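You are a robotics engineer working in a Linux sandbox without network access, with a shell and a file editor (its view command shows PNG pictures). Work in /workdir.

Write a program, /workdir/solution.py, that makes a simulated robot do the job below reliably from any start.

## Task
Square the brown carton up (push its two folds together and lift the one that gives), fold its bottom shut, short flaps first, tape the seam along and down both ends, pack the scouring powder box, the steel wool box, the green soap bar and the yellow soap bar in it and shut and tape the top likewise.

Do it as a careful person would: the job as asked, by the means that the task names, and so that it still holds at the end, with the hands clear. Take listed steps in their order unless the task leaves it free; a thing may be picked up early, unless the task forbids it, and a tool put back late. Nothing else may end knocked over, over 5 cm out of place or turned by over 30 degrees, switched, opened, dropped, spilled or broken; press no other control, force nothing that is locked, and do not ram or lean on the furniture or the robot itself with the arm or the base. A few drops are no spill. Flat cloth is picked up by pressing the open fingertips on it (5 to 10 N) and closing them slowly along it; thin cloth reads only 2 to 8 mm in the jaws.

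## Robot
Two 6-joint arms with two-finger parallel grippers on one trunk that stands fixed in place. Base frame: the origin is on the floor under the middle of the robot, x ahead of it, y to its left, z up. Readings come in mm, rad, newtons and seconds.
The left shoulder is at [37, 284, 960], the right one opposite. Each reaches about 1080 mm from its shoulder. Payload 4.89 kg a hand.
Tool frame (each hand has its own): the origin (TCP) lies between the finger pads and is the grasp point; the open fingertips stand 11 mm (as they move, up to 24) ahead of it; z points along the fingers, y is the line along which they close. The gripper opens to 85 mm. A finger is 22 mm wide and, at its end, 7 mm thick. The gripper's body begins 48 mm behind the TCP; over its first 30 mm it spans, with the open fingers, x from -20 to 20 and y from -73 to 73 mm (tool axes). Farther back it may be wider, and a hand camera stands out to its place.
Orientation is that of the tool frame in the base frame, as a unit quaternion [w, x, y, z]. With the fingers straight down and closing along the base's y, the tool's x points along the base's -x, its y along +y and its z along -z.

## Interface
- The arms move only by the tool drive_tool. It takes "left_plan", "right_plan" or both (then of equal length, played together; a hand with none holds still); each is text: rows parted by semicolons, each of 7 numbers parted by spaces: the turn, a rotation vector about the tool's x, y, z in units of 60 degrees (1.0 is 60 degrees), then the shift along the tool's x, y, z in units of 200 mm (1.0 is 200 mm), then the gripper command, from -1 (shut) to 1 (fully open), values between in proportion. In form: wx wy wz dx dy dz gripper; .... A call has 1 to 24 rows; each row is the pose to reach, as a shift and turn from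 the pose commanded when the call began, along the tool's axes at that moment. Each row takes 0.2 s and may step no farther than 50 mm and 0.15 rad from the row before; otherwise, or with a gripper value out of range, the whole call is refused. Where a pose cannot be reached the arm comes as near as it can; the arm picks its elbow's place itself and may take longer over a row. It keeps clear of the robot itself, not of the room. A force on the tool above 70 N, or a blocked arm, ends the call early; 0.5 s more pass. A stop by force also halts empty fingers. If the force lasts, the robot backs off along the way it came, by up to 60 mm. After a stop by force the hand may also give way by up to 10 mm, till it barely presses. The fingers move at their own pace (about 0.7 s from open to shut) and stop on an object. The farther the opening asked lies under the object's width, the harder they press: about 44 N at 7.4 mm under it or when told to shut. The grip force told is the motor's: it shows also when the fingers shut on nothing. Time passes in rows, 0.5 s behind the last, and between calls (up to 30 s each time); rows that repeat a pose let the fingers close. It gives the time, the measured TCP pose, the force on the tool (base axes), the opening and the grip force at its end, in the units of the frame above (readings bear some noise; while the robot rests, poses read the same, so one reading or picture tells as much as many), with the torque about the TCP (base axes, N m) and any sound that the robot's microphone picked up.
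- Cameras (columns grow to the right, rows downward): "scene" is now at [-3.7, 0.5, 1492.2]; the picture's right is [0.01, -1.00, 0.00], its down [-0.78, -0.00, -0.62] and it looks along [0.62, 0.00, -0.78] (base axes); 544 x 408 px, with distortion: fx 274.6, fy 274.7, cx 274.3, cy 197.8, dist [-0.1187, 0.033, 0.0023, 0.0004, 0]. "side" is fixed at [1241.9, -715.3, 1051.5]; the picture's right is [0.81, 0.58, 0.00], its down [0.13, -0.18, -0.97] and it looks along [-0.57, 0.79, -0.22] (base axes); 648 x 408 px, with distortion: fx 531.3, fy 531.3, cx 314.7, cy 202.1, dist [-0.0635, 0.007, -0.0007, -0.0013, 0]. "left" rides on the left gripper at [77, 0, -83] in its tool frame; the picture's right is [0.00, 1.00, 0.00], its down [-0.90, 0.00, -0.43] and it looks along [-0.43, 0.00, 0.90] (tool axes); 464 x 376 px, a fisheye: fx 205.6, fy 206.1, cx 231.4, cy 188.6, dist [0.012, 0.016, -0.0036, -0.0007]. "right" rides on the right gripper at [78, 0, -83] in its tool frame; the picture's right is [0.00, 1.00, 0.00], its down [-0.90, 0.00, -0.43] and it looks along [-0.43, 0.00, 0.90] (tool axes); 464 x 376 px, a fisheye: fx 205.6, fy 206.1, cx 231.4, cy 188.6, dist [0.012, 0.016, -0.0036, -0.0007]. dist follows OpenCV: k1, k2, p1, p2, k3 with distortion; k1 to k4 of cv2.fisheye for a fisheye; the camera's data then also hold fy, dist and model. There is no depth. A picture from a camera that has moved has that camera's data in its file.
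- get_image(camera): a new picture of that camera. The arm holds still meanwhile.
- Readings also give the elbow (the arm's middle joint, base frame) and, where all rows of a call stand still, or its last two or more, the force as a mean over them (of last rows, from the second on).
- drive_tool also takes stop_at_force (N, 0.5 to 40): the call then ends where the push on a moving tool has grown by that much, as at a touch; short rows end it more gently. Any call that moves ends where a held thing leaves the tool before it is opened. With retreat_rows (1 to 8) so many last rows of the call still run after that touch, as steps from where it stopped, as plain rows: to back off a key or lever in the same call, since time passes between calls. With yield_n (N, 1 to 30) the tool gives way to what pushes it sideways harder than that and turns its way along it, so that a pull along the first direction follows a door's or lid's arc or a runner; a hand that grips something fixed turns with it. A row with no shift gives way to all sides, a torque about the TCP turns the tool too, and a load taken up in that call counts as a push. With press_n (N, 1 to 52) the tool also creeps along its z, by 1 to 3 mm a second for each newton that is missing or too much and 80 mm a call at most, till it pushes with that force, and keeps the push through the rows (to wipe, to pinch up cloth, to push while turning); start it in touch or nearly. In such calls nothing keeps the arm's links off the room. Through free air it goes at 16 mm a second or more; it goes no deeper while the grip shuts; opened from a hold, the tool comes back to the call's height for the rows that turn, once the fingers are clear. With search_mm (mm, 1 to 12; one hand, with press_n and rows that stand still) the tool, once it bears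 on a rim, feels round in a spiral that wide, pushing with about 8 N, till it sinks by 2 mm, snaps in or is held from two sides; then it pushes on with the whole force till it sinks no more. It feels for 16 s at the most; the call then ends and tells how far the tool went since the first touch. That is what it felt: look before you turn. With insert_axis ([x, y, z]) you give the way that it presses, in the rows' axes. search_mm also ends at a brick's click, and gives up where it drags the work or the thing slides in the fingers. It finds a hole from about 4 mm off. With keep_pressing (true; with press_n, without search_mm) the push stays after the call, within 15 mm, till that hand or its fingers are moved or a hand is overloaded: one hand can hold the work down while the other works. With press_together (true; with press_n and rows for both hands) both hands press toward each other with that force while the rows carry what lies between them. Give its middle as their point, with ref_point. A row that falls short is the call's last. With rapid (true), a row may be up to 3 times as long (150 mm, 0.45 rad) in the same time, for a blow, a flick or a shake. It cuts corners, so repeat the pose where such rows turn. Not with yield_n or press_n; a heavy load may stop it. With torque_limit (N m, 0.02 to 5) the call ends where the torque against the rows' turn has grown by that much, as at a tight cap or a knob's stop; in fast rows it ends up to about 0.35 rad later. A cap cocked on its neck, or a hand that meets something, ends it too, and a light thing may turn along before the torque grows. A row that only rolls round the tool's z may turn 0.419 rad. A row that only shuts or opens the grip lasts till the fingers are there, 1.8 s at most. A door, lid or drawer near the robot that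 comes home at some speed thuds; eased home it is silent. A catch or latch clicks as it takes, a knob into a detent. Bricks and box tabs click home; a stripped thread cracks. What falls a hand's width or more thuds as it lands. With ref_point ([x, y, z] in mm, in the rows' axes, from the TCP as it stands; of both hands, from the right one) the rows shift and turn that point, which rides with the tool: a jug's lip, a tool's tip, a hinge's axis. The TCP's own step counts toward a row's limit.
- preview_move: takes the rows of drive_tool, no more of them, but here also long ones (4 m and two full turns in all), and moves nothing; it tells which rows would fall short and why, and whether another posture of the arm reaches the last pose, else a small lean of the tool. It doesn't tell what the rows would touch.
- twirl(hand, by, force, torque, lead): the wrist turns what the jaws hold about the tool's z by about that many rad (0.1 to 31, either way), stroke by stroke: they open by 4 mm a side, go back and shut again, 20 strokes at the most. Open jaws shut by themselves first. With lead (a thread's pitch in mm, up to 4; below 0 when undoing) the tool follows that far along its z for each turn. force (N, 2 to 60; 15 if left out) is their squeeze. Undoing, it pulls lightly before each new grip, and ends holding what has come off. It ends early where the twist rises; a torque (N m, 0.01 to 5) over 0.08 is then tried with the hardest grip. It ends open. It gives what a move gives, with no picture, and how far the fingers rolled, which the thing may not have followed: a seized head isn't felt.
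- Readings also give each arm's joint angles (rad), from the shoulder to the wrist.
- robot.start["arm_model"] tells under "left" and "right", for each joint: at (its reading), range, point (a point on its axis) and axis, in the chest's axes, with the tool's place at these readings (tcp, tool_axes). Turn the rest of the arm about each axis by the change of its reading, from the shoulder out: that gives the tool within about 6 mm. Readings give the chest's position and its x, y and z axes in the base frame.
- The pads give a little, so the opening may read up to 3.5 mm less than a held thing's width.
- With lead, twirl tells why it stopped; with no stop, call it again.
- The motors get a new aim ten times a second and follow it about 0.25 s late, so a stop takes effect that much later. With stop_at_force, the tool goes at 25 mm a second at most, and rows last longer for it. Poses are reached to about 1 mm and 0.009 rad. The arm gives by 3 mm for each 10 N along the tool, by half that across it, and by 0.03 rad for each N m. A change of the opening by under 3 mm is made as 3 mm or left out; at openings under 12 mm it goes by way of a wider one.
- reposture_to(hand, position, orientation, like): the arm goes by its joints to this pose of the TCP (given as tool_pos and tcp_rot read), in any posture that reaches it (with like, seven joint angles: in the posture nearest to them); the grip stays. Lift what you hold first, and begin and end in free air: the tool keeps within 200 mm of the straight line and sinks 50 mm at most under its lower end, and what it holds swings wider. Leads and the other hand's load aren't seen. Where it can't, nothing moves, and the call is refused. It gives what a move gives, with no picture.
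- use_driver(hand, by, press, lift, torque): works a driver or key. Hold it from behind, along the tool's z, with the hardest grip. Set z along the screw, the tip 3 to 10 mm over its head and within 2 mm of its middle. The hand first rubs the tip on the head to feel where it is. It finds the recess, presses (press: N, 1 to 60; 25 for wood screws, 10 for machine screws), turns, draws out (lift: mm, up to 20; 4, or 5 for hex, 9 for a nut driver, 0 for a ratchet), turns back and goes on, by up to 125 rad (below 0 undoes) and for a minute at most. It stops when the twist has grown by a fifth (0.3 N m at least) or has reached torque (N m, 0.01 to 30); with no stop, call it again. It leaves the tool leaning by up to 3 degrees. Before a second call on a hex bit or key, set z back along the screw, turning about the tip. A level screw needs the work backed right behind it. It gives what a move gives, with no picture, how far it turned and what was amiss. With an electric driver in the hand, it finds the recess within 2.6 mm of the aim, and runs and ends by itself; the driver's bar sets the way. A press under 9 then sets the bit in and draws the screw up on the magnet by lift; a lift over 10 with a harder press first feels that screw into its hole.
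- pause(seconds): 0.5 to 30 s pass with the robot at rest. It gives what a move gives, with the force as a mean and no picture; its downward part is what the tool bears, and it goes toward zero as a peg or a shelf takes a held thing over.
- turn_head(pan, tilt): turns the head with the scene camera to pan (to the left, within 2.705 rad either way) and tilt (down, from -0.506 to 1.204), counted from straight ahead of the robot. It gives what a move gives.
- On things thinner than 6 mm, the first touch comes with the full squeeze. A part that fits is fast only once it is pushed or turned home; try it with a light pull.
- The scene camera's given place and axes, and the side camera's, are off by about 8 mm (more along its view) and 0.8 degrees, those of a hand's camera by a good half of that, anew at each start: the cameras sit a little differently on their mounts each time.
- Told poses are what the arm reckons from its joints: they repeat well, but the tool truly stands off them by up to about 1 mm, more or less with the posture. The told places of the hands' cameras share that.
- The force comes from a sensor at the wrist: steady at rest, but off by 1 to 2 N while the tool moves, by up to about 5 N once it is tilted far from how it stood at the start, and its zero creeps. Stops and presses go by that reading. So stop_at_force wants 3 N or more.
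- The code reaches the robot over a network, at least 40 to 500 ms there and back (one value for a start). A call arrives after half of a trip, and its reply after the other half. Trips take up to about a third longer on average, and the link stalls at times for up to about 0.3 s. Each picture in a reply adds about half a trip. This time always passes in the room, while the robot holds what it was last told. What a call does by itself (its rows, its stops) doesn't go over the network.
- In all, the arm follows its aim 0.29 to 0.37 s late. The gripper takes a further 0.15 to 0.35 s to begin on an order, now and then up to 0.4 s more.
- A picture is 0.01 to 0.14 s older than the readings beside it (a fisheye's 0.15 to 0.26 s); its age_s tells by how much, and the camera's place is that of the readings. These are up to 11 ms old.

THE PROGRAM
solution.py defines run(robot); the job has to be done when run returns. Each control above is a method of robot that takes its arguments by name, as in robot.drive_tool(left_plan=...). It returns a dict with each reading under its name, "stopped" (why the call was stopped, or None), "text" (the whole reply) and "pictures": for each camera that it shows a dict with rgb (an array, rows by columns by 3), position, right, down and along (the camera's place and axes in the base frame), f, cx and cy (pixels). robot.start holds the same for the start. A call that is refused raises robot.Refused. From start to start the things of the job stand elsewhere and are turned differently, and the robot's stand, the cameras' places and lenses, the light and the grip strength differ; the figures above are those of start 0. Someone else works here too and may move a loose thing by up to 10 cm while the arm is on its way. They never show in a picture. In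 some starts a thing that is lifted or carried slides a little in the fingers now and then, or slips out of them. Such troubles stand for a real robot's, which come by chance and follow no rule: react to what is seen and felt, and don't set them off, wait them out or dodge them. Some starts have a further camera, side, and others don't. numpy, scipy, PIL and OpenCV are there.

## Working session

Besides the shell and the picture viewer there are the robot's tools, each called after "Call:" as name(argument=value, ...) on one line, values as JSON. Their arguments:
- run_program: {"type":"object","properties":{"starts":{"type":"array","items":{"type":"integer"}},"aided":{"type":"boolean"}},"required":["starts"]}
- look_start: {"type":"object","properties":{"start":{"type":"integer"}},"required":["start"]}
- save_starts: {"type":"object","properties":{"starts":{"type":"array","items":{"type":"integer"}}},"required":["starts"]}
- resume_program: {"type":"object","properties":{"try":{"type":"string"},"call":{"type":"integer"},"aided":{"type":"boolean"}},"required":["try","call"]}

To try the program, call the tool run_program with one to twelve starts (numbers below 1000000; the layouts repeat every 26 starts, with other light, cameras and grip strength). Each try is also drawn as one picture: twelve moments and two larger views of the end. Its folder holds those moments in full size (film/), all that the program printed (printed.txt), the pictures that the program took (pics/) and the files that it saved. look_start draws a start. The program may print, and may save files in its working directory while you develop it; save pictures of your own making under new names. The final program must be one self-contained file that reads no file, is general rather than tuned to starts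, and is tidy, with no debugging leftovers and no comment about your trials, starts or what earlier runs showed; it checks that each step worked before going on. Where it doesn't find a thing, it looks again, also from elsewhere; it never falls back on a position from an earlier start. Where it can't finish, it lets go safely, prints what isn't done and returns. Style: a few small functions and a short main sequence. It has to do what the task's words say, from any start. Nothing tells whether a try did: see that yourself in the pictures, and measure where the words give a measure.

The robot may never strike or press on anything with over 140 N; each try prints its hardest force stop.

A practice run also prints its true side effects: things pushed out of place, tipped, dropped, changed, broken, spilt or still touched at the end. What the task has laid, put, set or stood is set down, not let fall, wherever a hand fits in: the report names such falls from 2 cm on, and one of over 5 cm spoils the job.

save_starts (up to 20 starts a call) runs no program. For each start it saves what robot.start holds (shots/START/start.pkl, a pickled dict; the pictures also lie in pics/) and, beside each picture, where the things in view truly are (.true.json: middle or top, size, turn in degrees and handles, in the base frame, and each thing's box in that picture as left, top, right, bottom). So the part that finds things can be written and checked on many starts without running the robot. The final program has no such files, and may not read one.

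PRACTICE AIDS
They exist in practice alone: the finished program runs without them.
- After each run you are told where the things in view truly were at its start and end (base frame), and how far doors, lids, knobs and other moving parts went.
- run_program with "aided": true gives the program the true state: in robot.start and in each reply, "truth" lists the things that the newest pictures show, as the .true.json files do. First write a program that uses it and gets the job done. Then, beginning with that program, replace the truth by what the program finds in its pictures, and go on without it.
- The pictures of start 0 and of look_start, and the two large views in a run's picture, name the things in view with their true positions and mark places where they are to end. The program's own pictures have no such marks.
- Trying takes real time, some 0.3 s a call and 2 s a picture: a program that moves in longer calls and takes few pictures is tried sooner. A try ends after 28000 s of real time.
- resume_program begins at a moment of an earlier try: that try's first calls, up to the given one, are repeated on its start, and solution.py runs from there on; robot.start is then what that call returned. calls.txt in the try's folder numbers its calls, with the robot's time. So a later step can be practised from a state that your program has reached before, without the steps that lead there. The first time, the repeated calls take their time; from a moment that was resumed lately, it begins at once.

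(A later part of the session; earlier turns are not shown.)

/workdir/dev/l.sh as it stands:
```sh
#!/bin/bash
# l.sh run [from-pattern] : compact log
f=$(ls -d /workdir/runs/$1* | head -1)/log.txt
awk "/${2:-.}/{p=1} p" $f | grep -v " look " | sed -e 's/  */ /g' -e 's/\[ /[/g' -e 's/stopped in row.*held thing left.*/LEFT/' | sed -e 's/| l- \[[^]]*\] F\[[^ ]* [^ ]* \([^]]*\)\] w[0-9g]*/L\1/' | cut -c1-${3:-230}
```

View /workdir/tmp/a.png

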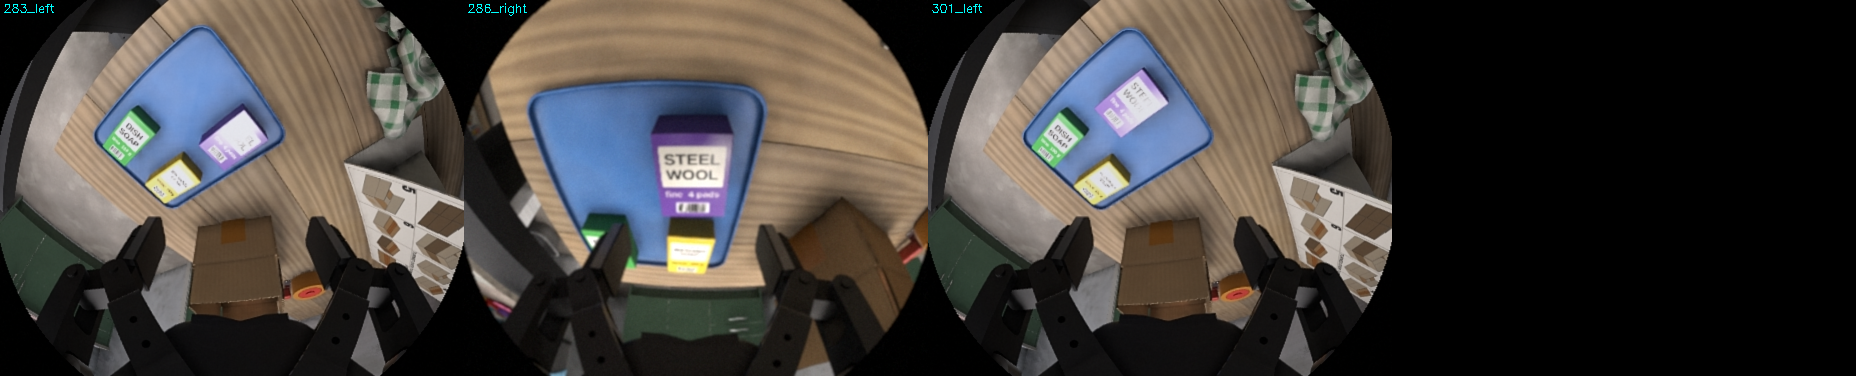

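Call:
run_program(starts=[12,13,14,15,16,17,18,19], aided=true)

```text
start 12: the program ran to its end; ended at 1189 s after 429 calls; force stops 0; side effects: none; picture: runs/059_start12/film.png
truly, at the start (base frame, mm): brown carton middle [681.0, 145.0, 745.0], turned -10.0 degrees; scouring powder box middle [351.0, 204.0, 767.0], turned 4.0 degrees; brown carton inside top [674.0, 101.0, 822.0], turned -10.0 degrees; steel wool box middle [451.0, 213.0, 766.0], turned 8.0 degrees; green soap bar middle [363.0, 80.0, 763.0], turned 7.0 degrees; yellow soap bar middle [463.0, 90.0, 763.0], turned 2.0 degrees; checked towel middle [436.0, 523.0, 769.0], its own corners [[342.0, 554.0, 745.0], [446.0, 514.0, 744.0], [541.0, 492.0, 745.0], [400.0, 605.0, 745.0]], 23% lying open; brown carton left top flap middle [661.0, 234.0, 752.0], turned to 0.0 degrees (shut 90.0, open 0.0); carton leaflet middle [793.0, 474.0, 876.0], turned 5.0 degrees; brown carton front top flap middle [696.0, 232.0, 745.0], turned to 0.0 degrees (shut 90.0, open 0.0); brown carton left wall middle [647.0, 150.0, 752.0], turned to 2.0 degrees (shut 90.0, open 0.0); brown carton left bottom flap middle [633.0, 67.0, 752.0], turned to 0.0 degrees (shut 90.0, open 0.0); blue tray middle [407.0, 147.0, 750.0], turned 5.0 degrees; brown carton front bottom flap middle [667.0, 57.0, 745.0], turned to 0.0 degrees (shut 90.0, open 0.0); brown carton back top flap middle [844.0, 207.0, 755.0], turned to 0.0 degrees (shut 90.0, open 0.0); brown carton back bottom flap middle [814.0, 32.0, 755.0], turned to 0.0 degrees (shut 90.0, open 0.0)
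truly, at the end (base frame, mm): brown carton middle [732.0, 154.0, 796.0], turned -28.0 degrees; scouring powder box middle [742.0, 61.0, 770.0], turned -118.0 degrees; brown carton inside top [696.0, 86.0, 751.0], turned -28.0 degrees; steel wool box middle [742.0, 62.0, 807.0], turned 62.0 degrees; green soap bar middle [655.0, 110.0, 766.0], turned -119.0 degrees; yellow soap bar middle [651.0, 111.0, 796.0], turned -119.0 degrees; checked towel middle [436.0, 523.0, 769.0], its own corners [[342.0, 554.0, 745.0], [446.0, 514.0, 744.0], [541.0, 492.0, 745.0], [400.0, 605.0, 745.0]], 23% lying open; brown carton left top flap middle [634.0, 121.0, 843.0], turned to 90.0 degrees (shut 90.0, open 0.0); brown carton left wall middle [599.0, 138.0, 796.0], turned to 88.0 degrees (shut 90.0, open 0.0); blue tray middle [407.0, 147.0, 750.0], turned 5.0 degrees; brown carton front top flap middle [714.0, 120.0, 847.0], turned to 90.3 degrees (shut 90.0, open 0.0); brown carton back top flap middle [682.0, 50.0, 847.0], turned to 90.2 degrees (shut 90.0, open 0.0); brown carton left bottom flap middle [634.0, 121.0, 749.0], turned to 89.7 degrees (shut 90.0, open 0.0)
truly, parts that move: brown carton left top flap turns from 90 (shut) to 0 (open) degrees: 0 at the start, 0 to 99 on the way, 90 at the end; brown carton front top flap turns from 90 (shut) to 0 (open) degrees: 0 at the start, -1.3 to 90.4 on the way, 90.3 at the end; brown carton left wall turns from 90 (shut) to 0 (open) degrees: 2 at the start, 2 to 135 on the way, 88 at the end; brown carton left bottom flap turns from 90 (shut) to 0 (open) degrees: 0 at the start, 0 to 93 on the way, 89.7 at the end; brown carton front bottom flap turns from 90 (shut) to 0 (open) degrees: 0 at the start, -0.1 to 90.4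 on the way, 90 at the end; brown carton back top flap turns from 90 (shut) to 0 (open) degrees: 0 at the start, 0 to 90.3 on the way, 90.2 at the end; brown carton back bottom flap turns from 90 (shut) to 0 (open) degrees: 0 at the start, 0 to 90.3 on the way, 90 at the end; brown carton back wall turns from 90 (shut) to 0 (open) degrees: 178 at the start, 45 to 178 on the way, 92 at the end
ALL DONE t=1189

start 13: the program ran to its end; ended at 1198 s after 447 calls; force stops 0; side effects: none; picture: runs/059_start13/film.png
truly, at the start (base frame, mm): brown carton middle [686.0, 32.0, 737.0], turned 19.0 degrees; scouring powder box middle [351.0, 106.0, 758.0], turned 8.0 degrees; brown carton inside top [700.0, -11.0, 814.0], turned 19.0 degrees; steel wool box middle [450.0, 122.0, 757.0], turned 12.0 degrees; green soap bar middle [371.0, -16.0, 754.0], turned 11.0 degrees; yellow soap bar middle [469.0, -1.0, 754.0], turned 6.0 degrees; brown carton left top flap middle [625.0, 101.0, 744.0], turned to 0.0 degrees (shut 90.0, open 0.0); brown carton front top flap middle [657.0, 116.0, 737.0], turned to 0.0 degrees (shut 90.0, open 0.0); carton leaflet middle [812.0, 377.0, 868.0], turned 3.0 degrees; brown carton back top flap middle [800.0, 164.0, 746.0], turned to 0.0 degrees (shut 90.0, open 0.0); brown carton left wall middle [653.0, 21.0, 744.0], turned to 2.0 degrees (shut 90.0, open 0.0); brown carton left bottom flap middle [680.0, -60.0, 744.0], turned to 0.0 degrees (shut 90.0, open 0.0); checked towel middle [453.0, 446.0, 761.0], its own corners [[360.0, 481.0, 736.0], [462.0, 436.0, 736.0], [557.0, 409.0, 736.0], [421.0, 529.0, 736.0]], 23% lying open; brown carton back wall middle [828.0, 80.0, 746.0], turned to 178.0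 degrees (shut 90.0, open 0.0); brown carton front bottom flap middle [714.0, -52.0, 737.0], turned to 0.0 degrees (shut 90.0, open 0.0); blue tray middle [410.0, 53.0, 742.0], turned 9.0 degrees
truly, at the end (base frame, mm): brown carton middle [764.0, 82.0, 788.0], turned -37.0 degrees; scouring powder box middle [752.0, -9.0, 762.0], turned -128.0 degrees; brown carton inside top [718.0, 21.0, 743.0], turned -37.0 degrees; steel wool box middle [754.0, -11.0, 799.0], turned 52.0 degrees; green soap bar middle [671.0, 51.0, 758.0], turned -127.0 degrees; yellow soap bar middle [670.0, 55.0, 788.0], turned 53.0 degrees; checked towel middle [453.0, 446.0, 761.0], its own corners [[360.0, 481.0, 736.0], [462.0, 436.0, 736.0], [557.0, 409.0, 736.0], [421.0, 529.0, 736.0]], 23% lying open; brown carton left top flap middle [658.0, 65.0, 835.0], turned to 90.0 degrees (shut 90.0, open 0.0); brown carton left wall middle [628.0, 89.0, 788.0], turned to 90.2 degrees (shut 90.0, open 0.0); blue tray middle [410.0, 53.0, 742.0], turned 9.0 degrees
truly, parts that move: brown carton left top flap turns from 90 (shut) to 0 (open) degrees: 0 at the start, 0 to 99 on the way, 90 at the end; brown carton front top flap turns from 90 (shut) to 0 (open) degrees: 0 at the start, 0 to 90.4 on the way, 90.3 at the end; brown carton back top flap turns from 90 (shut) to 0 (open) degrees: 0 at the start, -1 to 90.3 on the way, 90.2 at the end; brown carton left wall turns from 90 (shut) to 0 (open) degrees: 2 at the start, 2 to 135 on the way, 90.2 at the end; brown carton left bottom flap turns from 90 (shut) to 0 (open) degrees: 0 at the start, 0 to 96.8 on the way, 89.7 at the end; brown carton back wall turns from 90 (shut) to 0 (open) degrees: 178 at the start, 45 to 178 on the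 way, 89.8 at the end; brown carton front bottom flap turns from 90 (shut) to 0 (open) degrees: 0 at the start, 0 to 90.3 on the way, 90 at the end; brown carton back bottom flap turns from 90 (shut) to 0 (open) degrees: 0 at the start, 0 to 90.5 on the way, 90 at the end
ALL DONE t=1198

start 14: the program ran to its end; ended at 1160 s after 454 calls; force stops 0; side effects: none; picture: runs/059_start14/film.png
truly, at the start (base frame, mm): brown carton middle [665.0, -32.0, 745.0], turned 28.0 degrees; scouring powder box middle [341.0, 32.0, 766.0], turned 2.0 degrees; brown carton inside top [687.0, -71.0, 821.0], turned 28.0 degrees; steel wool box middle [441.0, 36.0, 765.0], turned 6.0 degrees; green soap bar middle [347.0, -92.0, 762.0], turned 5.0 degrees; yellow soap bar middle [447.0, -87.0, 762.0], turned 0.0 degrees; checked towel middle [466.0, 365.0, 768.0], its own corners [[378.0, 411.0, 744.0], [475.0, 355.0, 744.0], [566.0, 318.0, 744.0], [444.0, 452.0, 744.0]], 23% lying open; brown carton left bottom flap middle [675.0, -124.0, 751.0], turned to 0.0 degrees (shut 90.0, open 0.0); brown carton front top flap middle [623.0, 46.0, 745.0], turned to 0.0 degrees (shut 90.0, open 0.0); brown carton left top flap middle [594.0, 26.0, 751.0], turned to 0.0 degrees (shut 90.0, open 0.0); carton leaflet middle [843.0, 297.0, 876.0], turned -9.0 degrees; brown carton back top flap middle [755.0, 117.0, 754.0], turned to 0.0 degrees (shut 90.0, open 0.0); brown carton front bottom flap middle [708.0, -110.0, 745.0], turned to 0.0 degrees (shut 90.0, open 0.0); brown carton left wall middle [635.0, -49.0, 751.0], turned to 2.0 degrees (shut 90.0, open 0.0); blue tray middle [394.0, -28.0, 749.0], turned 3.0 degrees; brown carton back wall middle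 [797.0, 39.0, 754.0], turned to 178.0 degrees (shut 90.0, open 0.0)
truly, at the end (base frame, mm): brown carton middle [678.0, -166.0, 795.0], turned 151.0 degrees; scouring powder box middle [760.0, -123.0, 769.0], turned -120.0 degrees; brown carton inside top [716.0, -100.0, 751.0], turned 151.0 degrees; steel wool box middle [763.0, -125.0, 806.0], turned 60.0 degrees; green soap bar middle [670.0, -72.0, 765.0], turned -119.0 degrees; yellow soap bar middle [672.0, -74.0, 795.0], turned -120.0 degrees; checked towel middle [466.0, 365.0, 768.0], its own corners [[378.0, 411.0, 744.0], [475.0, 355.0, 744.0], [566.0, 318.0, 744.0], [444.0, 452.0, 744.0]], 23% lying open; brown carton front top flap middle [697.0, -133.0, 846.0], turned to 90.2 degrees (shut 90.0, open 0.0)
truly, parts that move: brown carton left bottom flap turns from 90 (shut) to 0 (open) degrees: 0 at the start, 0 to 100.3 on the way, 89.7 at the end; brown carton front top flap turns from 90 (shut) to 0 (open) degrees: 0 at the start, -0.3 to 90.3 on the way, 90.2 at the end; brown carton left top flap turns from 90 (shut) to 0 (open) degrees: 0 at the start, 0 to 92.6 on the way, 90 at the end; brown carton back top flap turns from 90 (shut) to 0 (open) degrees: 0 at the start, -1.9 to 90.4 on the way, 90.3 at the end; brown carton front bottom flap turns from 90 (shut) to 0 (open) degrees: 0 at the start, 0 to 90.3 on the way, 90 at the end; brown carton left wall turns from 90 (shut) to 0 (open) degrees: 2 at the start, 2 to 135 on the way, 87.6 at the end; brown carton back wall turns from 90 (shut) to 0 (open) degrees: 178 at the start, 45 to 178 on the way, 92.4 at the end; brown carton back bottom flap turns from 90 (shut) to 0 (open) degrees: 0 at the start, 0 to 90.3 on the way, 90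 at the end
   RETRY 18 survey the scouring powder box is not to be seen
ALL DONE t=1160

start 15: the program ran to its end; ended at 1145 s after 435 calls; force stops 0; side effects: none; picture: runs/059_start15/film.png
truly, at the start (base frame, mm): brown carton middle [702.0, 122.0, 747.0], turned -15.0 degrees; scouring powder box middle [377.0, 217.0, 768.0], turned -2.0 degrees; brown carton inside top [691.0, 78.0, 823.0], turned -15.0 degrees; steel wool box middle [477.0, 215.0, 767.0], turned 2.0 degrees; green soap bar middle [375.0, 93.0, 764.0], turned 1.0 degrees; yellow soap bar middle [475.0, 91.0, 764.0], turned -4.0 degrees; checked towel middle [440.0, 513.0, 770.0], its own corners [[345.0, 542.0, 746.0], [450.0, 503.0, 746.0], [546.0, 483.0, 746.0], [403.0, 594.0, 746.0]], 23% lying open; brown carton back bottom flap middle [824.0, -3.0, 756.0], turned to 0.0 degrees (shut 90.0, open 0.0); carton leaflet middle [818.0, 488.0, 878.0], turned 7.0 degrees; brown carton front bottom flap middle [679.0, 36.0, 747.0], turned to 0.0 degrees (shut 90.0, open 0.0); brown carton right bottom flap middle [859.0, -9.0, 749.0], turned to -0.0 degrees (shut 90.0, open 0.0); brown carton left bottom flap middle [646.0, 49.0, 753.0], turned to 0.0 degrees (shut 90.0, open 0.0); brown carton left top flap middle [690.0, 213.0, 753.0], turned to 0.0 degrees (shut 90.0, open 0.0); brown carton front top flap middle [725.0, 207.0, 747.0], turned to 0.0 degrees (shut 90.0, open 0.0); brown carton back wall middle [847.0, 82.0, 756.0], turned to 178.0 degrees (shut 90.0, open 0.0); blue tray middle [426.0, 154.0, 751.0], turned -1.0 degrees
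truly, at the end (base frame, mm): brown carton middle [664.0, 7.0, 797.0], turned 155.0 degrees; scouring powder box middle [737.0, 56.0, 771.0], turned -115.0 degrees; brown carton inside top [696.0, 77.0, 753.0], turned 155.0 degrees; steel wool box middle [738.0, 56.0, 808.0], turned 65.0 degrees; green soap bar middle [644.0, 99.0, 767.0], turned -115.0 degrees; yellow soap bar middle [643.0, 101.0, 797.0], turned -115.0 degrees; checked towel middle [440.0, 513.0, 770.0], its own corners [[345.0, 542.0, 746.0], [450.0, 503.0, 746.0], [546.0, 483.0, 746.0], [403.0, 594.0, 746.0]], 23% lying open; brown carton right top flap middle [628.0, 110.0, 844.0], turned to 90.0 degrees (shut 90.0, open 0.0); blue tray middle [426.0, 154.0, 751.0], turned -1.0 degrees; brown carton right wall middle [593.0, 125.0, 797.0], turned to 88.0 degrees (shut 90.0, open 0.0); brown carton back top flap middle [708.0, 114.0, 848.0], turned to 90.3 degrees (shut 90.0, open 0.0); brown carton right bottom flap middle [628.0, 110.0, 750.0], turned to 89.7 degrees (shut 90.0, open 0.0); brown carton back wall middle [724.0, 149.0, 797.0], turned to 92.0 degrees (shut 90.0, open 0.0); brown carton front top flap middle [680.0, 42.0, 848.0], turned to 90.3 degrees (shut 90.0, open 0.0)
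truly, parts that move: brown carton back bottom flap turns from 90 (shut) to 0 (open) degrees: 0 at the start, 0 to 90.3 on the way, 90 at the end; brown carton front bottom flap turns from 90 (shut) to 0 (open) degrees: 0 at the start, 0 to 90.3 on the way, 90 at the end; brown carton right bottom flap turns from 90 (shut) to 0 (open) degrees: -0 at the start, -0.1 to 93.2 on the way, 89.7 at the end; brown carton left bottom flap turns from 90 (shut) to 0 (open) degrees: 0 at the start, 0 to 97.6 on the way, 89.7 at the end; brown carton left top flap turns from 90 (shut) to 0 (open) degrees: 0 at the start, 0 to 92.6 on the way, 90 at the end; brown carton front top flap turns from 90 (shut) to 0 (open) degrees: 0 at the start, 0 to 90.3 on the way, 90.3 at the end; brown carton back wall turns from 90 (shut) to 0 (open) degrees: 178 at the start, 45 to 178 on the way, 92 at the end; brown carton left wall turns from 90 (shut) to 0 (open) degrees: 2 at the start, 2 to 135 on the way, 88 at the end
ALL DONE t=1145

start 16: the program ran to its end; ended at 1040 s after 394 calls; force stops 0; side effects: none; picture: runs/059_start16/film.png
truly, at the start (base frame, mm): brown carton middle [688.0, -138.0, 732.0], turned -36.0 degrees; scouring powder box middle [535.0, 158.0, 754.0], turned -34.0 degrees; brown carton inside top [662.0, -174.0, 809.0], turned -36.0 degrees; steel wool box middle [619.0, 104.0, 753.0], turned -30.0 degrees; green soap bar middle [468.0, 53.0, 750.0], turned -31.0 degrees; yellow soap bar middle [552.0, -1.0, 750.0], turned -36.0 degrees; brown carton front bottom flap middle [636.0, -209.0, 732.0], turned to 0.0 degrees (shut 90.0, open 0.0); brown carton left bottom flap middle [610.0, -186.0, 739.0], turned to 0.0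 degrees (shut 90.0, open 0.0); blue tray middle [543.0, 79.0, 737.0], turned -33.0 degrees; brown carton back bottom flap middle [757.0, -298.0, 741.0], turned to 0.0 degrees (shut 90.0, open 0.0); brown carton right bottom flap middle [787.0, -315.0, 735.0], turned to -0.0 degrees (shut 90.0, open 0.0); brown carton left wall middle [660.0, -117.0, 739.0], turned to 2.0 degrees (shut 90.0, open 0.0); brown carton back wall middle [809.0, -226.0, 741.0], turned to 178.0 degrees (shut 90.0, open 0.0); checked towel middle [816.0, 331.0, 756.0], its own corners [[770.0, 419.0, 731.0], [817.0, 317.0, 731.0], [870.0, 235.0, 731.0], [848.0, 414.0, 731.0]], 23% lying open; brown carton left top flap middle [710.0, -48.0, 739.0], turned to 0.0 degrees (shut 90.0, open 0.0); brown carton front top flap middle [741.0, -66.0, 732.0], turned to 0.0 degrees (shut 90.0, open 0.0)
truly, at the end (base frame, mm): brown carton middle [713.0, -196.0, 783.0], turned 154.0 degrees; scouring powder box middle [787.0, -149.0, 757.0], turned -116.0 degrees; brown carton inside top [747.0, -127.0, 738.0], turned 154.0 degrees; green soap bar middle [697.0, -106.0, 753.0], turned -117.0 degrees; yellow soap bar middle [700.0, -106.0, 783.0], turned 63.0 degrees; brown carton front top flap middle [730.0, -162.0, 833.0], turned to 90.3 degrees (shut 90.0, open 0.0); blue tray middle [543.0, 79.0, 737.0], turned -33.0 degrees
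truly, parts that move: brown carton front bottom flap turns from 90 (shut) to 0 (open) degrees: 0 at the start, 0 to 90.3 on the way, 90 at the end; brown carton left bottom flap turns from 90 (shut) to 0 (open) degrees: 0 at the start, 0 to 97.3 on the way, 89.7 at the end; brown carton back bottom flap turns from 90 (shut) to 0 (open) degrees: 0 at the start, 0 to 90.5 on the way, 90 at the end; brown carton right bottom flap turns from 90 (shut) to 0 (open) degrees: -0 at the start, -0 to 93.4 on the way, 89.7 at the end; brown carton left wall turns from 90 (shut) to 0 (open) degrees: 2 at the start, 2 to 135 on the way, 88.9 at the end; brown carton back wall turns from 90 (shut) to 0 (open) degrees: 178 at the start, 45 to 178 on the way, 91.1 at the end; brown carton left top flap turns from 90 (shut) to 0 (open) degrees: 0 at the start, 0 to 93.2 on the way, 90 at the end; brown carton front top flap turns from 90 (shut) to 0 (open) degrees: 0 at the start, -0.1 to 90.3 on the way, 90.3 at the end
ALL DONE t=1040

start 17: the program ran to its end; ended at 1245 s after 431 calls; force stops 0; side effects: none; picture: runs/059_start17/film.png
truly, at the start (base frame, mm): brown carton middle [682.0, 72.0, 747.0], turned -6.0 degrees; scouring powder box middle [380.0, 129.0, 769.0], turned -5.0 degrees; brown carton inside top [677.0, 27.0, 824.0], turned -6.0 degrees; steel wool box middle [480.0, 123.0, 768.0], turned -1.0 degrees; green soap bar middle [372.0, 5.0, 765.0], turned -2.0 degrees; yellow soap bar middle [472.0, -1.0, 765.0], turned -7.0 degrees; checked towel middle [455.0, 443.0, 771.0], its own corners [[361.0, 477.0, 747.0], [464.0, 433.0, 746.0], [559.0, 408.0, 747.0], [422.0, 526.0, 747.0]], 23% lying open; brown carton left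 top flap middle [655.0, 160.0, 754.0], turned to 0.0 degrees (shut 90.0, open 0.0); carton leaflet middle [825.0, 399.0, 878.0], turned -2.0 degrees; brown carton front top flap middle [690.0, 160.0, 747.0], turned to 0.0 degrees (shut 90.0, open 0.0); brown carton left wall middle [647.0, 75.0, 754.0], turned to 2.0 degrees (shut 90.0, open 0.0); blue tray middle [426.0, 64.0, 752.0], turned -4.0 degrees; brown carton front bottom flap middle [673.0, -17.0, 747.0], turned to 0.0 degrees (shut 90.0, open 0.0); brown carton back bottom flap middle [822.0, -31.0, 757.0], turned to 0.0 degrees (shut 90.0, open 0.0); brown carton left bottom flap middle [638.0, -9.0, 754.0], turned to 0.0 degrees (shut 90.0, open 0.0); brown carton right bottom flap middle [857.0, -31.0, 750.0], turned to -0.0 degrees (shut 90.0, open 0.0)
truly, at the end (base frame, mm): brown carton middle [695.0, -82.0, 798.0], turned 159.0 degrees; scouring powder box middle [765.0, -29.0, 772.0], turned -112.0 degrees; brown carton inside top [723.0, -10.0, 753.0], turned 159.0 degrees; steel wool box middle [765.0, -28.0, 809.0], turned 68.0 degrees; green soap bar middle [668.0, 9.0, 768.0], turned -113.0 degrees; yellow soap bar middle [669.0, 10.0, 798.0], turned -112.0 degrees; checked towel middle [455.0, 443.0, 771.0], its own corners [[361.0, 477.0, 747.0], [464.0, 433.0, 746.0], [559.0, 408.0, 747.0], [422.0, 526.0, 747.0]], 23% lying open; blue tray middle [426.0, 64.0, 752.0], turned -4.0 degrees
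truly, parts that move: brown carton left top flap turns from 90 (shut) to 0 (open) degrees: 0 at the start, 0 to 92.4 on the way, 90 at the end; brown carton front top flap turns from 90 (shut) to 0 (open) degrees: 0 at the start, 0 to 90.3 on the way, 90.3 at the end; brown carton left wall turns from 90 (shut) to 0 (open) degrees: 2 at the start, 2 to 135 on the way, 88.1 at the end; brown carton front bottom flap turns from 90 (shut) to 0 (open) degrees: 0 at the start, 0 to 90.3 on the way, 90 at the end; brown carton back bottom flap turns from 90 (shut) to 0 (open) degrees: 0 at the start, 0 to 90.3 on the way, 90 at the end; brown carton left bottom flap turns from 90 (shut) to 0 (open) degrees: 0 at the start, 0 to 97 on the way, 89.7 at the end; brown carton right bottom flap turns from 90 (shut) to 0 (open) degrees: -0 at the start, -0.1 to 92.8 on the way, 89.7 at the end; brown carton back wall turns from 90 (shut) to 0 (open) degrees: 178 at the start, 45 to 178 on the way, 91.9 at the end
ALL DONE t=1244

start 18: the program ran to its end; ended at 931 s after 411 calls; force stops 0; side effects: green soap is still touched; picture: runs/059_start18/film.png
truly, at the start (base frame, mm): brown carton middle [850.0, -166.0, 745.0], turned -116.0 degrees; scouring powder box middle [931.0, 171.0, 766.0], turned -86.0 degrees; brown carton inside top [810.0, -146.0, 822.0], turned -116.0 degrees; steel wool box middle [940.0, 71.0, 765.0], turned -82.0 degrees; green soap bar middle [808.0, 160.0, 762.0], turned -83.0 degrees; yellow soap bar middle [816.0, 61.0, 762.0], turned -88.0 degrees; brown carton right bottom flap middle [692.0, -294.0, 748.0], turned to -0.0 degrees (shut 90.0, open 0.0); brown carton back bottom flap middle [704.0, -261.0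, 754.0], turned to 0.0 degrees (shut 90.0, open 0.0); brown carton back wall middle [784.0, -300.0, 754.0], turned to 178.0 degrees (shut 90.0, open 0.0); brown carton back top flap middle [863.0, -339.0, 754.0], turned to 0.0 degrees (shut 90.0, open 0.0); brown carton front bottom flap middle [770.0, -126.0, 745.0], turned to 0.0 degrees (shut 90.0, open 0.0); brown carton left bottom flap middle [789.0, -97.0, 752.0], turned to 0.0 degrees (shut 90.0, open 0.0); brown carton left wall middle [866.0, -134.0, 752.0], turned to 2.0 degrees (shut 90.0, open 0.0); red tape gun middle [884.0, -501.0, 772.0], turned 9.0 degrees; brown carton front top flap middle [930.0, -205.0, 745.0], turned to 0.0 degrees (shut 90.0, open 0.0); brown carton left top flap middle [942.0, -172.0, 752.0], turned to 0.0 degrees (shut 90.0, open 0.0)
truly, at the end (base frame, mm): brown carton middle [706.0, -179.0, 796.0], turned 154.0 degrees; scouring powder box middle [781.0, -129.0, 769.0], turned -115.0 degrees; brown carton inside top [739.0, -110.0, 751.0], turned 154.0 degrees; steel wool box middle [784.0, -130.0, 806.0], turned -115.0 degrees; green soap bar middle [676.0, -81.0, 812.0], turned -115.0 degrees; yellow soap bar middle [817.0, 61.0, 762.0], turned -88.0 degrees; brown carton right wall middle [636.0, -60.0, 796.0], turned to 87.7 degrees (shut 90.0, open 0.0); brown carton right top flap middle [636.0, -60.0, 881.0], turned to 0.8 degrees (shut 90.0, open 0.0); brown carton right bottom flap middle [671.0, -75.0, 749.0], turned to 89.8 degrees (shut 90.0, open 0.0); brown carton back wall middle [768.0, -38.0, 796.0], turned to 92.3 degrees (shut 90.0, open 0.0); brown carton back bottom flap middle [751.0, -72.0, 745.0], turned to 90.1 degrees (shut 90.0, open 0.0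); brown carton front bottom flap middle [723.0, -145.0, 745.0], turned to 90.1 degrees (shut 90.0, open 0.0); brown carton back top flap middle [767.0, -39.0, 885.0], turned to 1.0 degrees (shut 90.0, open 0.0); brown carton front top flap middle [706.0, -179.0, 885.0], turned to 0.7 degrees (shut 90.0, open 0.0); brown carton left bottom flap middle [803.0, -142.0, 749.0], turned to 89.7 degrees (shut 90.0, open 0.0); brown carton left wall middle [838.0, -157.0, 796.0], turned to 87.7 degrees (shut 90.0, open 0.0)
truly, parts that move: brown carton right bottom flap turns from 90 (shut) to 0 (open) degrees: -0 at the start, -0 to 92.6 on the way, 89.8 at the end; brown carton back bottom flap turns from 90 (shut) to 0 (open) degrees: 0 at the start, -0.4 to 90.3 on the way, 90.1 at the end; brown carton back wall turns from 90 (shut) to 0 (open) degrees: 178 at the start, 45 to 178 on the way, 92.3 at the end; brown carton back top flap turns from 90 (shut) to 0 (open) degrees: 0 at the start, -1.2 to 1.3 on the way, 1 at the end; brown carton front bottom flap turns from 90 (shut) to 0 (open) degrees: 0 at the start, 0 to 90.3 on the way, 90.1 at the end; brown carton left bottom flap turns from 90 (shut) to 0 (open) degrees: 0 at the start, 0 to 96.8 on the way, 89.7 at the end; brown carton left wall turns from 90 (shut) to 0 (open) degrees: 2 at the start, 2 to 135 on the way, 87.7 at the end; brown carton front top flap turns from 90 (shut) to 0 (open) degrees: 0 at the start, -0.3 to 3.7 on the way, 0.7 at the end
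   RETRY 297 pack the green soap bar does not go down into the carton
   RETRY 335 pack the green soap bar does not go down into the carton
   RETRY 373 pack the green soap bar does not go down into the carton
   RETRY 411 pack the green soap bar does not go down into the carton
FAILED step 13 pack the green soap bar call 411 the green soap bar does not go down into the carton File "solution.py", line 1533, in pack

start 19: the program ran to its end; ended at 1061 s after 430 calls; force stops 0; side effects: green soap is still touched; carton left top is still touched; picture: runs/059_start19/film.png
truly, at the start (base frame, mm): brown carton middle [803.0, -157.0, 739.0], turned -67.0 degrees; scouring powder box middle [902.0, 192.0, 761.0], turned -91.0 degrees; brown carton inside top [762.0, -174.0, 816.0], turned -67.0 degrees; steel wool box middle [902.0, 92.0, 760.0], turned -87.0 degrees; green soap bar middle [778.0, 191.0, 757.0], turned -88.0 degrees; yellow soap bar middle [778.0, 91.0, 757.0], turned -93.0 degrees; blue tray middle [840.0, 141.0, 744.0], turned -90.0 degrees; brown carton front bottom flap middle [721.0, -191.0, 739.0], turned to 0.0 degrees (shut 90.0, open 0.0); brown carton left bottom flap middle [711.0, -157.0, 746.0], turned to 0.0 degrees (shut 90.0, open 0.0); brown carton back bottom flap middle [779.0, -329.0, 749.0], turned to 0.0 degrees (shut 90.0, open 0.0); brown carton right bottom flap middle [796.0, -360.0, 742.0], turned to -0.0 degrees (shut 90.0, open 0.0); brown carton left wall middle [790.0, -124.0, 746.0], turned to 2.0 degrees (shut 90.0, open 0.0); brown carton back wall middle [861.0, -295.0, 749.0], turned to 178.0 degrees (shut 90.0, open 0.0); brown carton left top flap middle [868.0, -92.0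, 746.0], turned to 0.0 degrees (shut 90.0, open 0.0)
truly, at the end (base frame, mm): brown carton middle [781.0, -30.0, 790.0], turned -24.0 degrees; scouring powder box middle [801.0, -122.0, 764.0], turned -114.0 degrees; brown carton inside top [750.0, -100.0, 746.0], turned -24.0 degrees; steel wool box middle [801.0, -123.0, 801.0], turned -113.0 degrees; green soap bar middle [692.0, -75.0, 793.0], turned -113.0 degrees; yellow soap bar middle [778.0, 91.0, 757.0], turned -93.0 degrees; brown carton left wall middle [650.0, -56.0, 790.0], turned to 87.8 degrees (shut 90.0, open 0.0); brown carton left bottom flap middle [686.0, -70.0, 743.0], turned to 89.7 degrees (shut 90.0, open 0.0); brown carton left top flap middle [649.0, -56.0, 875.0], turned to -2.2 degrees (shut 90.0, open 0.0); brown carton front bottom flap middle [766.0, -65.0, 739.0], turned to 90.0 degrees (shut 90.0, open 0.0); brown carton back wall middle [724.0, -173.0, 790.0], turned to 92.2 degrees (shut 90.0, open 0.0); brown carton back bottom flap middle [740.0, -138.0, 739.0], turned to 90.0 degrees (shut 90.0, open 0.0); brown carton front top flap middle [781.0, -31.0, 879.0], turned to 1.3 degrees (shut 90.0, open 0.0); brown carton back top flap middle [726.0, -170.0, 879.0], turned to 3.8 degrees (shut 90.0, open 0.0); brown carton right bottom flap middle [820.0, -132.0, 743.0], turned to 89.7 degrees (shut 90.0, open 0.0); brown carton right wall middle [855.0, -146.0, 790.0], turned to 87.8 degrees (shut 90.0, open 0.0)
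truly, parts that move: brown carton front bottom flap turns from 90 (shut) to 0 (open) degrees: 0 at the start, -0.6 to 90.4 on the way, 90 at the end; brown carton left bottom flap turns from 90 (shut) to 0 (open) degrees: 0 at the start, 0 to 93 on the way, 89.7 at the end; brown carton back bottom flap turns from 90 (shut) to 0 (open) degrees: 0 at the start, -1.1 to 90.3 on the way, 90 at the end; brown carton right bottom flap turns from 90 (shut) to 0 (open) degrees: -0 at the start, -0 to 104.8 on the way, 89.7 at the end; brown carton left wall turns from 90 (shut) to 0 (open) degrees: 2 at the start, 2 to 135 on the way, 87.8 at the end; brown carton back wall turns from 90 (shut) to 0 (open) degrees: 178 at the start, 45 to 178 on the way, 92.2 at the end; brown carton left top flap turns from 90 (shut) to 0 (open) degrees: 0 at the start, -3 to 1 on the way, -2.2 at the end; brown carton back top flap turns from 90 (shut) to 0 (open) degrees: 0 at the start, 0 to 14.7 on the way, 3.8 at the end
   RETRY 108 fold_flaps a hand met something where it should move freely
   RETRY 307 pack the green soap bar does not go down into the carton
   RETRY 348 pack the green soap bar does not go down into the carton
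   RETRY 389 pack the green soap bar does not go down into the carton
   RETRY 430 pack the green soap bar does not go down into the carton
FAILED step 13 pack the green soap bar call 430 the green soap bar does not go down into the carton File "solution.py", line 1533, in pack
```

```bash
cd /workdir; dev/l.sh 059_start18 "STEP 13" 200 | head -48; echo; dev/l.sh 059_start19 "STEP 13" 200 | head -48
```

```text
STEP 13 pack the green soap bar call 268 t=679
#269 t=682 | l5 [699 -70 1131] F[0.3 -0.3 -0.6] w85 
#271 t=684 | r7 [601 -185 1086] F[-0.5 0. 1. ] w85 
 carton 0.75 [760. -117. 797.] corner 88.1 87.7 e [-2. 1. 1.] babo=90 frbo=90 ribo=90
#273 t=688 | l7 [775 173 971] F[-0.6 -0.6 -0.3] w85 
 find green soap bar 0.80 (807 163 6.5) e(-3 -0 -0.5)
 grasp left (6, 5, 180, 0) -8
#275 t=691 | l4 [800 162 849] F[-0.5 0.6 0.2] w72 
 find green soap bar 0.79 (807 160 6.9) e(-0 -1 -0.1)
 grasp left (6, 5, 180, 0) -8
#277 t=693 | l1 [799 160 823] F[1.2 0. 0.1] w72 
#278 t=695 | l2 [799 160 779] F[0.7 -0.2 -0.4] w72 
#279 t=698 | l3 [799 160 779] F[0.7 0. 0.3] w52g17 
#280 t=700 | l6 [799 160 828] F[0.5 0.4 -2. ] w52g17 
#281 t=706 | l9 [702 -93 979] F[0.3 0.9 -2.1] w52g16 
#283 t=707 | r1 [601 -186 1087] F[-0.6 0.3 1. ] w85 
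 carton 0.55 [760. -118. 797.] corner 87.6 87.7 e [-1. -0. 1.] babo=90 frbo=90 ribo=90
#285 t=711 | r7 [470 -419 1090] F[-0.1 0.6 1.4] w85 
#286 t=712 | l1 [702 -92 984] F[0.7 0.2 -1.1] w52g17 
#287 t=720 | l5 [702 -93 808] F[1.1 -0.1 -0.8] w52g16 touch 
 set at 25.7
#288 t=721 | l1 [702 -93 815] F[0.7 0.4 -2.5] w52g16 
#289 t=722 | l1 [695 -90 820] F[0.9 0.9 -1.7] w52g16 
#290 t=723 | l2 [695 -90 819] F[1. 1.1 0. ] w52g17 touch 
 set at 37.4
#291 t=724 | l1 [695 -90 827] F[0.5 0.2 -1.4] w52g17 
#292 t=725 | l1 [708 -96 832] F[-0.1 0.1 -1.2] w52g17 
#293 t=727 | l2 [708 -96 811] F[0.7 0. -1.4] w52g16 touch 
 set at 29.3
#294 t=728 | l1 [708 -96 819] F[0.8 -0.4 -1.4] w52g17 
#295 t=729 | l1 [690 -87 824] F[2.2 0.2 -1.6] w52g17 
#296 t=730 | l2 [690 -88 819] F[0.8 0.9 0.6] w52g16 touch 
 set at 37.6
#297 t=731 | l1 [689 -88 827] F[0.2 0.3 -1.8] w52g17 
 RETRY 297 pack the green soap bar does not go down into the carton
#298 t=732 | l1 [687 -87 852] F[1.7 -0.9 -2.2] w52g17 
#299 t=734 | l3 [687 -87 974] F[0.2 0.1 -1.9] w52g16 
#300 t=735 | r3 [470 -419 1090] F[-0.2 0.8 1.4] w85 
#301 t=736 | r1 [459 -427 1111] F[-0.3 1.1 0.4] w85 
#302 t=737 | r1 [459 -427 1111] F[-0.2 1.1 0.3] w85 
#303 t=742 | l9 [798 159 818] F[1. 0.4 -1.9] w52g16 
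#304 t=744 | l2 [798 159 779] F[-0.6 0.5 1.6] w52g17 touch 
#305 t=746 | l3 [798 159 779] F[0.6 -0.1 0.6] w78 
#306 t=748 | l2 [798 159 839] F[1.2 -0.2 -1.3] w78 
#307 t=750 | l9 [698 -71 1130] F[1. -0.4 -0.1] w85 
#309 t=752 | r7 [601 -186 1087] F[-0.6 -0.3 1. ] w85 
 carton 0.77 [754. -115. 797.] corner 88.0 87.7 e [-3. 1. 1.] babo=90 frbo=90 ribo=90
#311 t=756 | l7 [774 171 970] F[1.1 -0.2 0. ] w85 

STEP 13 pack the green soap bar call 278 t=766
#279 t=769 | l5 [717 -62 1125] F[-0.1 0.2 -1.3] w85 
#281 t=772 | r7 [618 -178 1081] F[-0.8 -0.1 1.2] w85 
 carton 0.70 [779. -110. 791.] corner 88.4 87.8 e [3. -1. 1.] babo=90 bato=4 frbo=90 lebo=90
#283 t=776 | l8 [749 202 963] F[0.8 0.5 -0.5] w85 
 find green soap bar 0.83 (780 190 2.5) e(1 2 0.5)
 grasp left (6, 5, 180, 0) -8
#285 t=778 | l3 [773 190 841] F[-0.5 0.4 0.5] w72 
 find green soap bar 0.74 (784 192 2.3) e(-1 6 0.3)
 grasp left (6, 5, 180, 0) -8
#287 t=780 | l1 [777 192 816] F[-0.4 0.5 0.4] w72 
#288 t=783 | l2 [777 192 771] F[0. 0.8 0.8] w72 
#289 t=785 | l3 [777 192 771] F[-0.7 1. 0.4] w52g20 
#290 t=787 | l6 [777 192 821] F[-0.2 0.9 -0.8] w52g20 
#291 t=793 | l9 [721 -85 973] F[0.3 0.5 -1.4] w52g20 
#293 t=794 | r1 [620 -179 1081] F[-0.9 0.5 1.4] w85 
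 carton 0.50 [778. -110. 791.] corner 88.4 87.8 e [2. -1. 1.] babo=90 bato=4 frbo=90 lebo=90
#295 t=798 | r7 [470 -420 1090] F[-0.8 0.7 1.8] w85 
#296 t=799 | l1 [721 -85 978] F[-0.1 0.2 -1.4] w52g20 
#297 t=807 | l5 [721 -86 803] F[-0.3 0.4 -1. ] w52g20 touch 
 set at 26.7
#298 t=808 | l1 [721 -86 811] F[-0.1 0.3 -1.5] w52g19 
#299 t=809 | l1 [714 -84 816] F[0.2 0.5 -1.7] w52g20 
#300 t=811 | l2 [714 -84 801] F[0.5 1.1 -0.4] w52g20 touch 
 set at 24.8
#301 t=812 | l1 [714 -84 809] F[0.1 1. -2.1] w52g20 
#302 t=813 | l1 [726 -90 814] F[-0.3 0.3 -1. ] w52g20 
#303 t=815 | l2 [726 -89 808] F[-0.1 0.8 -0.8] w52g20 touch 
 set at 31.5
#304 t=816 | l1 [726 -89 815] F[0.6 0.3 -1.9] w52g20 
#305 t=817 | l1 [708 -82 821] F[0.5 0.5 -1.7] w52g20 
#306 t=819 | l2 [708 -82 801] F[0.9 0.2 -0.4] w52g20 touch 
 set at 24.8
#307 t=820 | l1 [708 -82 809] F[-0.5 0.4 -1.3] w52g20 
 RETRY 307 pack the green soap bar does not go down into the carton
#308 t=821 | l1 [706 -81 834] F[1.2 0.2 -2.5] w52g20 
#309 t=822 | l3 [706 -81 968] F[0.3 0.6 -1.6] w52g19 
#310 t=824 | r3 [470 -420 1090] F[-0.7 0.5 1.5] w85 
#311 t=825 | r1 [459 -428 1112] F[-0.9 0.5 1.4] w85 
#312 t=826 | r1 [459 -427 1111] F[-0.7 0.3 1.3] w85 
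#313 t=831 | l9 [774 191 813] F[0. 0.4 -1. ] w52g19 
#314 t=834 | l2 [775 191 771] F[0.1 0.9 0.8] w52g20 touch 
#315 t=836 | l3 [775 191 771] F[0. 0.7 0.3] w78 
#316 t=837 | l2 [775 191 831] F[-0.3 0.8 -0.4] w78 
#317 t=840 | l10 [716 -64 1126] F[0.6 0.8 -0.3] w85 
#319 t=843 | r7 [619 -179 1081] F[-0.8 0.2 1.2] w85 
 carton 0.67 [769. -108. 791.] corner 89.1 87.8 e [1. -2. 1.] babo=90 bato=4 frbo=90 lebo=90
#321 t=847 | l8 [750 202 964] F[0.6 0.5 -0.5] w85 
```

```bash
cd /workdir && cat dev/data.py; cat dev/world.py; grep -h "grasp" runs/05[89]_start*/log.txt | awk '{printf "%s; ", $0} NR%4==0{print ""}' | sed 's/ *grasp//g'
```

```text
exec(open('/workdir/dev/world.py').read())
def log(*a,**k): print(*a)
def looks(pattern='0[4-9][0-9]'):
    """(run, n, cam, data, truth dict, correction, table)"""
    for d in sorted(glob.glob(f'/workdir/runs/{pattern}*')):
        ss=sorted(glob.glob(d+'/state_*.pkl'),key=lambda f:int(f.split('_')[-1][:-4]))
        if not ss: continue
        try: st=pickle.load(open(ss[-1],'rb'))
        except Exception: continue
        for f in sorted(glob.glob(d+'/look_*.pkl')):
            n,cam=f[:-4].split('_')[-2:]
            if cam=='side': continue
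            r=pickle.load(open(f,'rb'))
            yield d.split('/')[-1],int(n),cam,r['pictures'][cam],{t['name']:t for t in r.get('truth') or []},st['corrections'][cam],st['table']
exec(open('/workdir/dev/dv.py').read())
W=pickle.load(open('/workdir/tmp/worlds.pkl','rb'))
class Fake:
    def __init__(s,i): s.start=start(i)
def world(i):
    w=dict(W[i]); T=truth(i); bot=Bot(Fake(i)); tb=w['table']; z=tb[2,3]
    if (inv(tb)@w['leaflet'])[1,1]<0: tb=tb@turn(Z,180)
    p=at(inv(tb),w['tray'][:3,3])[:2]-(152-600,236-400)
    if norm(p)>45: tb=tb@shift(*p,0)
    w['table']=tb; bot.table=z
    for n,F in (('table',tb),('clutter, wall and shelf',tb),('leaflet',w['leaflet']@turn(X,-25)),('tray',w['tray']),('gun',w['gun']),('flat carton',w['flat'])): bot.note(n,F)
    g=GUNS.get(i) or ('red tape gun' in T and (*T['red tape gun']['centre'][:2],T['red tape gun']['yaw']))
    if g: bot.note('gun',level(g[0],g[1],z,yaw_of(w['gun'])+(g[2]-yaw_of(w['gun'])+45)%90-45))
    for n,(_,s) in GOODS.items():
        t=T[n]; bot.note(n,level(*t['centre'][:2],z+4,t['yaw']+90))
    return bot,w
def xy(F): return '(%4.0f %4.0f %4.0f)'%(F[0,3],F[1,3],yaw_of(F))
def names(beats,tag=''):
    out=[]
    for k,b in enumerate(beats):
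        for s in b: out+=[f'{tag}{k}{s[0]}']
        if len(b)==2: out.append(f'{tag}{k}sep')
    return out
def tight(m,nm,k=5):
    m=np.array(m)[:,0]; return ' '.join('%s=%.0f'%(nm[j],m[j]) for j in np.argsort(m)[:k])
GUNS={6:(1106,3,83),8:(1068,193,97),11:(1098,89,105),14:(1047,-74,79),15:(1090,196,112),21:(1100,-64,78),1:(1152,-357,38)}
def face(K): k=abs(K[2,:3]).argmax(); return 'uvw'[k]+'-+'[int(K[2,k]>0)]
def desc(K): return '%s(%.0f %.0f %.0f)'%(face(K),K[0,3],K[1,3],(np.degrees(np.arctan2(*K[1::-1,0 if abs(K[2,0])<.5 else 2]))+90)%180-90)
def why(bot,s,T,o,without=(),load=(),lim=35):
    j,sl=joints_for(s,T); c,r=body(s,j,o,load); out='sl%.0f'%sl
    for n,so in bot.solids.items():
        if n in without: continue
        d=clearance((c[:,None],r[:,None]),so); d[:8]+=100*(n in('table','tray'))
        if d.min()<lim: out+=' %s:%.0f#%d'%(n[:8],d.min(),d.argmin())
    return out
def state(run,k):
    bot=Bot(Fake(0)); bot.__dict__.update(pickle.load(open(sorted(glob.glob(f'/workdir/runs/{run}*'))[0]+f'/state_{k}.pkl','rb'))); bot.loads={a:Load(*b) for a,b in bot.loads.items()}; return bot
 right (0, 15, 180, 0) 9; right (0, 15, 180, 0) 9; right (0, 15, 0, 180) 13; right (0, 15, 0, 180) 13; 
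 right (18, 5, 0, 0) 6; right (18, 5, 0, 0) 6; right (0, 20, 180, 180) 12; right (0, 20, 180, 180) 12; 
 right (0, 15, 180, 0) 9; right (0, 15, 180, 0) 9; right (6, 10, 180, 0) 10; right (6, 10, 180, 0) 10; 
 right (18, 5, 180, 180) 5; right (18, 5, 180, 180) 5; right (0, 15, 180, 180) 12; right (0, 20, 180, 180) 12; 
 right (0, 15, 180, 0) 10; right (0, 15, 180, 0) 9; right (0, 15, 0, 180) 13; right (0, 15, 0, 180) 13; 
 right (18, 5, 0, 0) 6; right (18, 5, 0, 0) 6; right (0, 15, 0, 0) 13; right (0, 15, 0, 0) 13; 
 right (0, 15, 180, 0) 9; right (0, 15, 180, 0) 9; right (0, 15, 0, 180) 13; right (0, 15, 0, 180) 13; 
 right (18, 5, 0, 0) 6; right (18, 5, 0, 0) 6; right (0, 20, 0, 0) 12; right (0, -35, 180, 0) 13; 
 right (0, 15, 180, 0) 10; right (0, 15, 180, 0) 10; right (0, 15, 0, 180) 13; right (0, 15, 0, 180) 13; 
 right (0, 15, 0, 180) 13; right (0, 15, 0, 180) 13; right (18, 5, 0, 0) 6; right (18, 5, 0, 0) 6; 
 right (0, 15, 0, 0) 13; right (0, 15, 0, 0) 13; right (0, 15, 180, 0) 10; right (0, 15, 180, 0) 9; 
 right (0, 15, 180, 0) 12; right (0, 15, 180, 0) 12; right (18, 5, 0, 0) 6; right (18, 5, 0, 0) 6; 
 right (0, 15, 0, 0) 12; right (0, 15, 0, 0) 12; right (0, 15, 180, 0) 9; right (0, 15, 180, 0) 9; 
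 left (0, 15, 0, 180) 12; left (0, 15, 0, 180) 12; right (18, 5, 0, 0) 6; right (18, 5, 0, 0) 6; 
 left (-6, -30, 180, 0) 11; left (-6, -30, 180, 0) 12; right (0, 15, 180, 0) 9; right (0, 15, 180, 0) 9; 
 right (0, 15, 0, 180) 13; right (0, 15, 0, 180) 13; right (18, 5, 0, 0) 6; right (18, 5, 0, 0) 5; 
 right (0, 15, 180, 180) 12; right (0, 15, 180, 180) 12; right (0, 15, 180, 0) 10; right (0, 15, 180, 0) 10; 
 right (0, 15, 0, 180) 13; right (0, 15, 0, 180) 13; right (18, 5, 0, 0) 6; right (18, 5, 0, 0) 6; 
 right (0, 15, 0, 0) 13; right (0, 15, 0, 0) 14; right (0, 15, 180, 0) 9; right (0, 15, 180, 0) 9; 
 left (0, 15, 0, 180) 12; left (0, 15, 0, 180) 12; right (18, 5, 0, 0) 6; right (18, 5, 0, 0) 6; 
 left (-6, -30, 180, 0) 10; left (-6, -30, 180, 0) 10; right (0, 15, 180, 0) 9; right (0, 15, 180, 0) 9; 
 right (6, 10, 180, 0) 11; right (6, 10, 180, 0) 11; right (18, 5, 0, 0) 5; right (18, 5, 0, 0) 5; 
 right (0, 15, 180, 180) 12; right (0, 15, 180, 180) 12; right (0, 15, 180, 0) 9; right (0, 15, 180, 0) 10; 
 right (0, 15, 0, 180) 13; right (0, 15, 0, 180) 13; right (18, 5, 0, 0) 6; right (18, 5, 0, 0) 6; 
 right (0, 15, 0, 0) 12; right (0, 15, 0, 0) 12; left (6, 15, 180, 0) 1; left (6, 15, 180, 0) 1; 
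 left (0, 20, 180, 0) 6; left (0, 20, 180, 0) 6; left (6, 5, 180, 0) -8; left (6, 5, 180, 0) -8; 
 left (6, 5, 180, 0) -8; left (6, 5, 180, 0) -8; left (6, 5, 180, 0) -8; left (6, 5, 180, 0) -8; 
 left (6, 5, 180, 0) -8; left (6, 5, 180, 0) -8; left (0, 20, 180, 0) -0; left (0, 20, 180, 0) -0; 
 left (0, 20, 180, 0) 4; left (0, 20, 180, 0) 4; left (6, 5, 180, 0) -8; left (6, 5, 180, 0) -8; 
 left (6, 5, 180, 0) -8; left (6, 5, 180, 0) -8; left (6, 5, 180, 0) -8; left (6, 5, 180, 0) -8; 
 left (6, 5, 180, 0) -8; left (6, 5, 180, 0) -8; 
```

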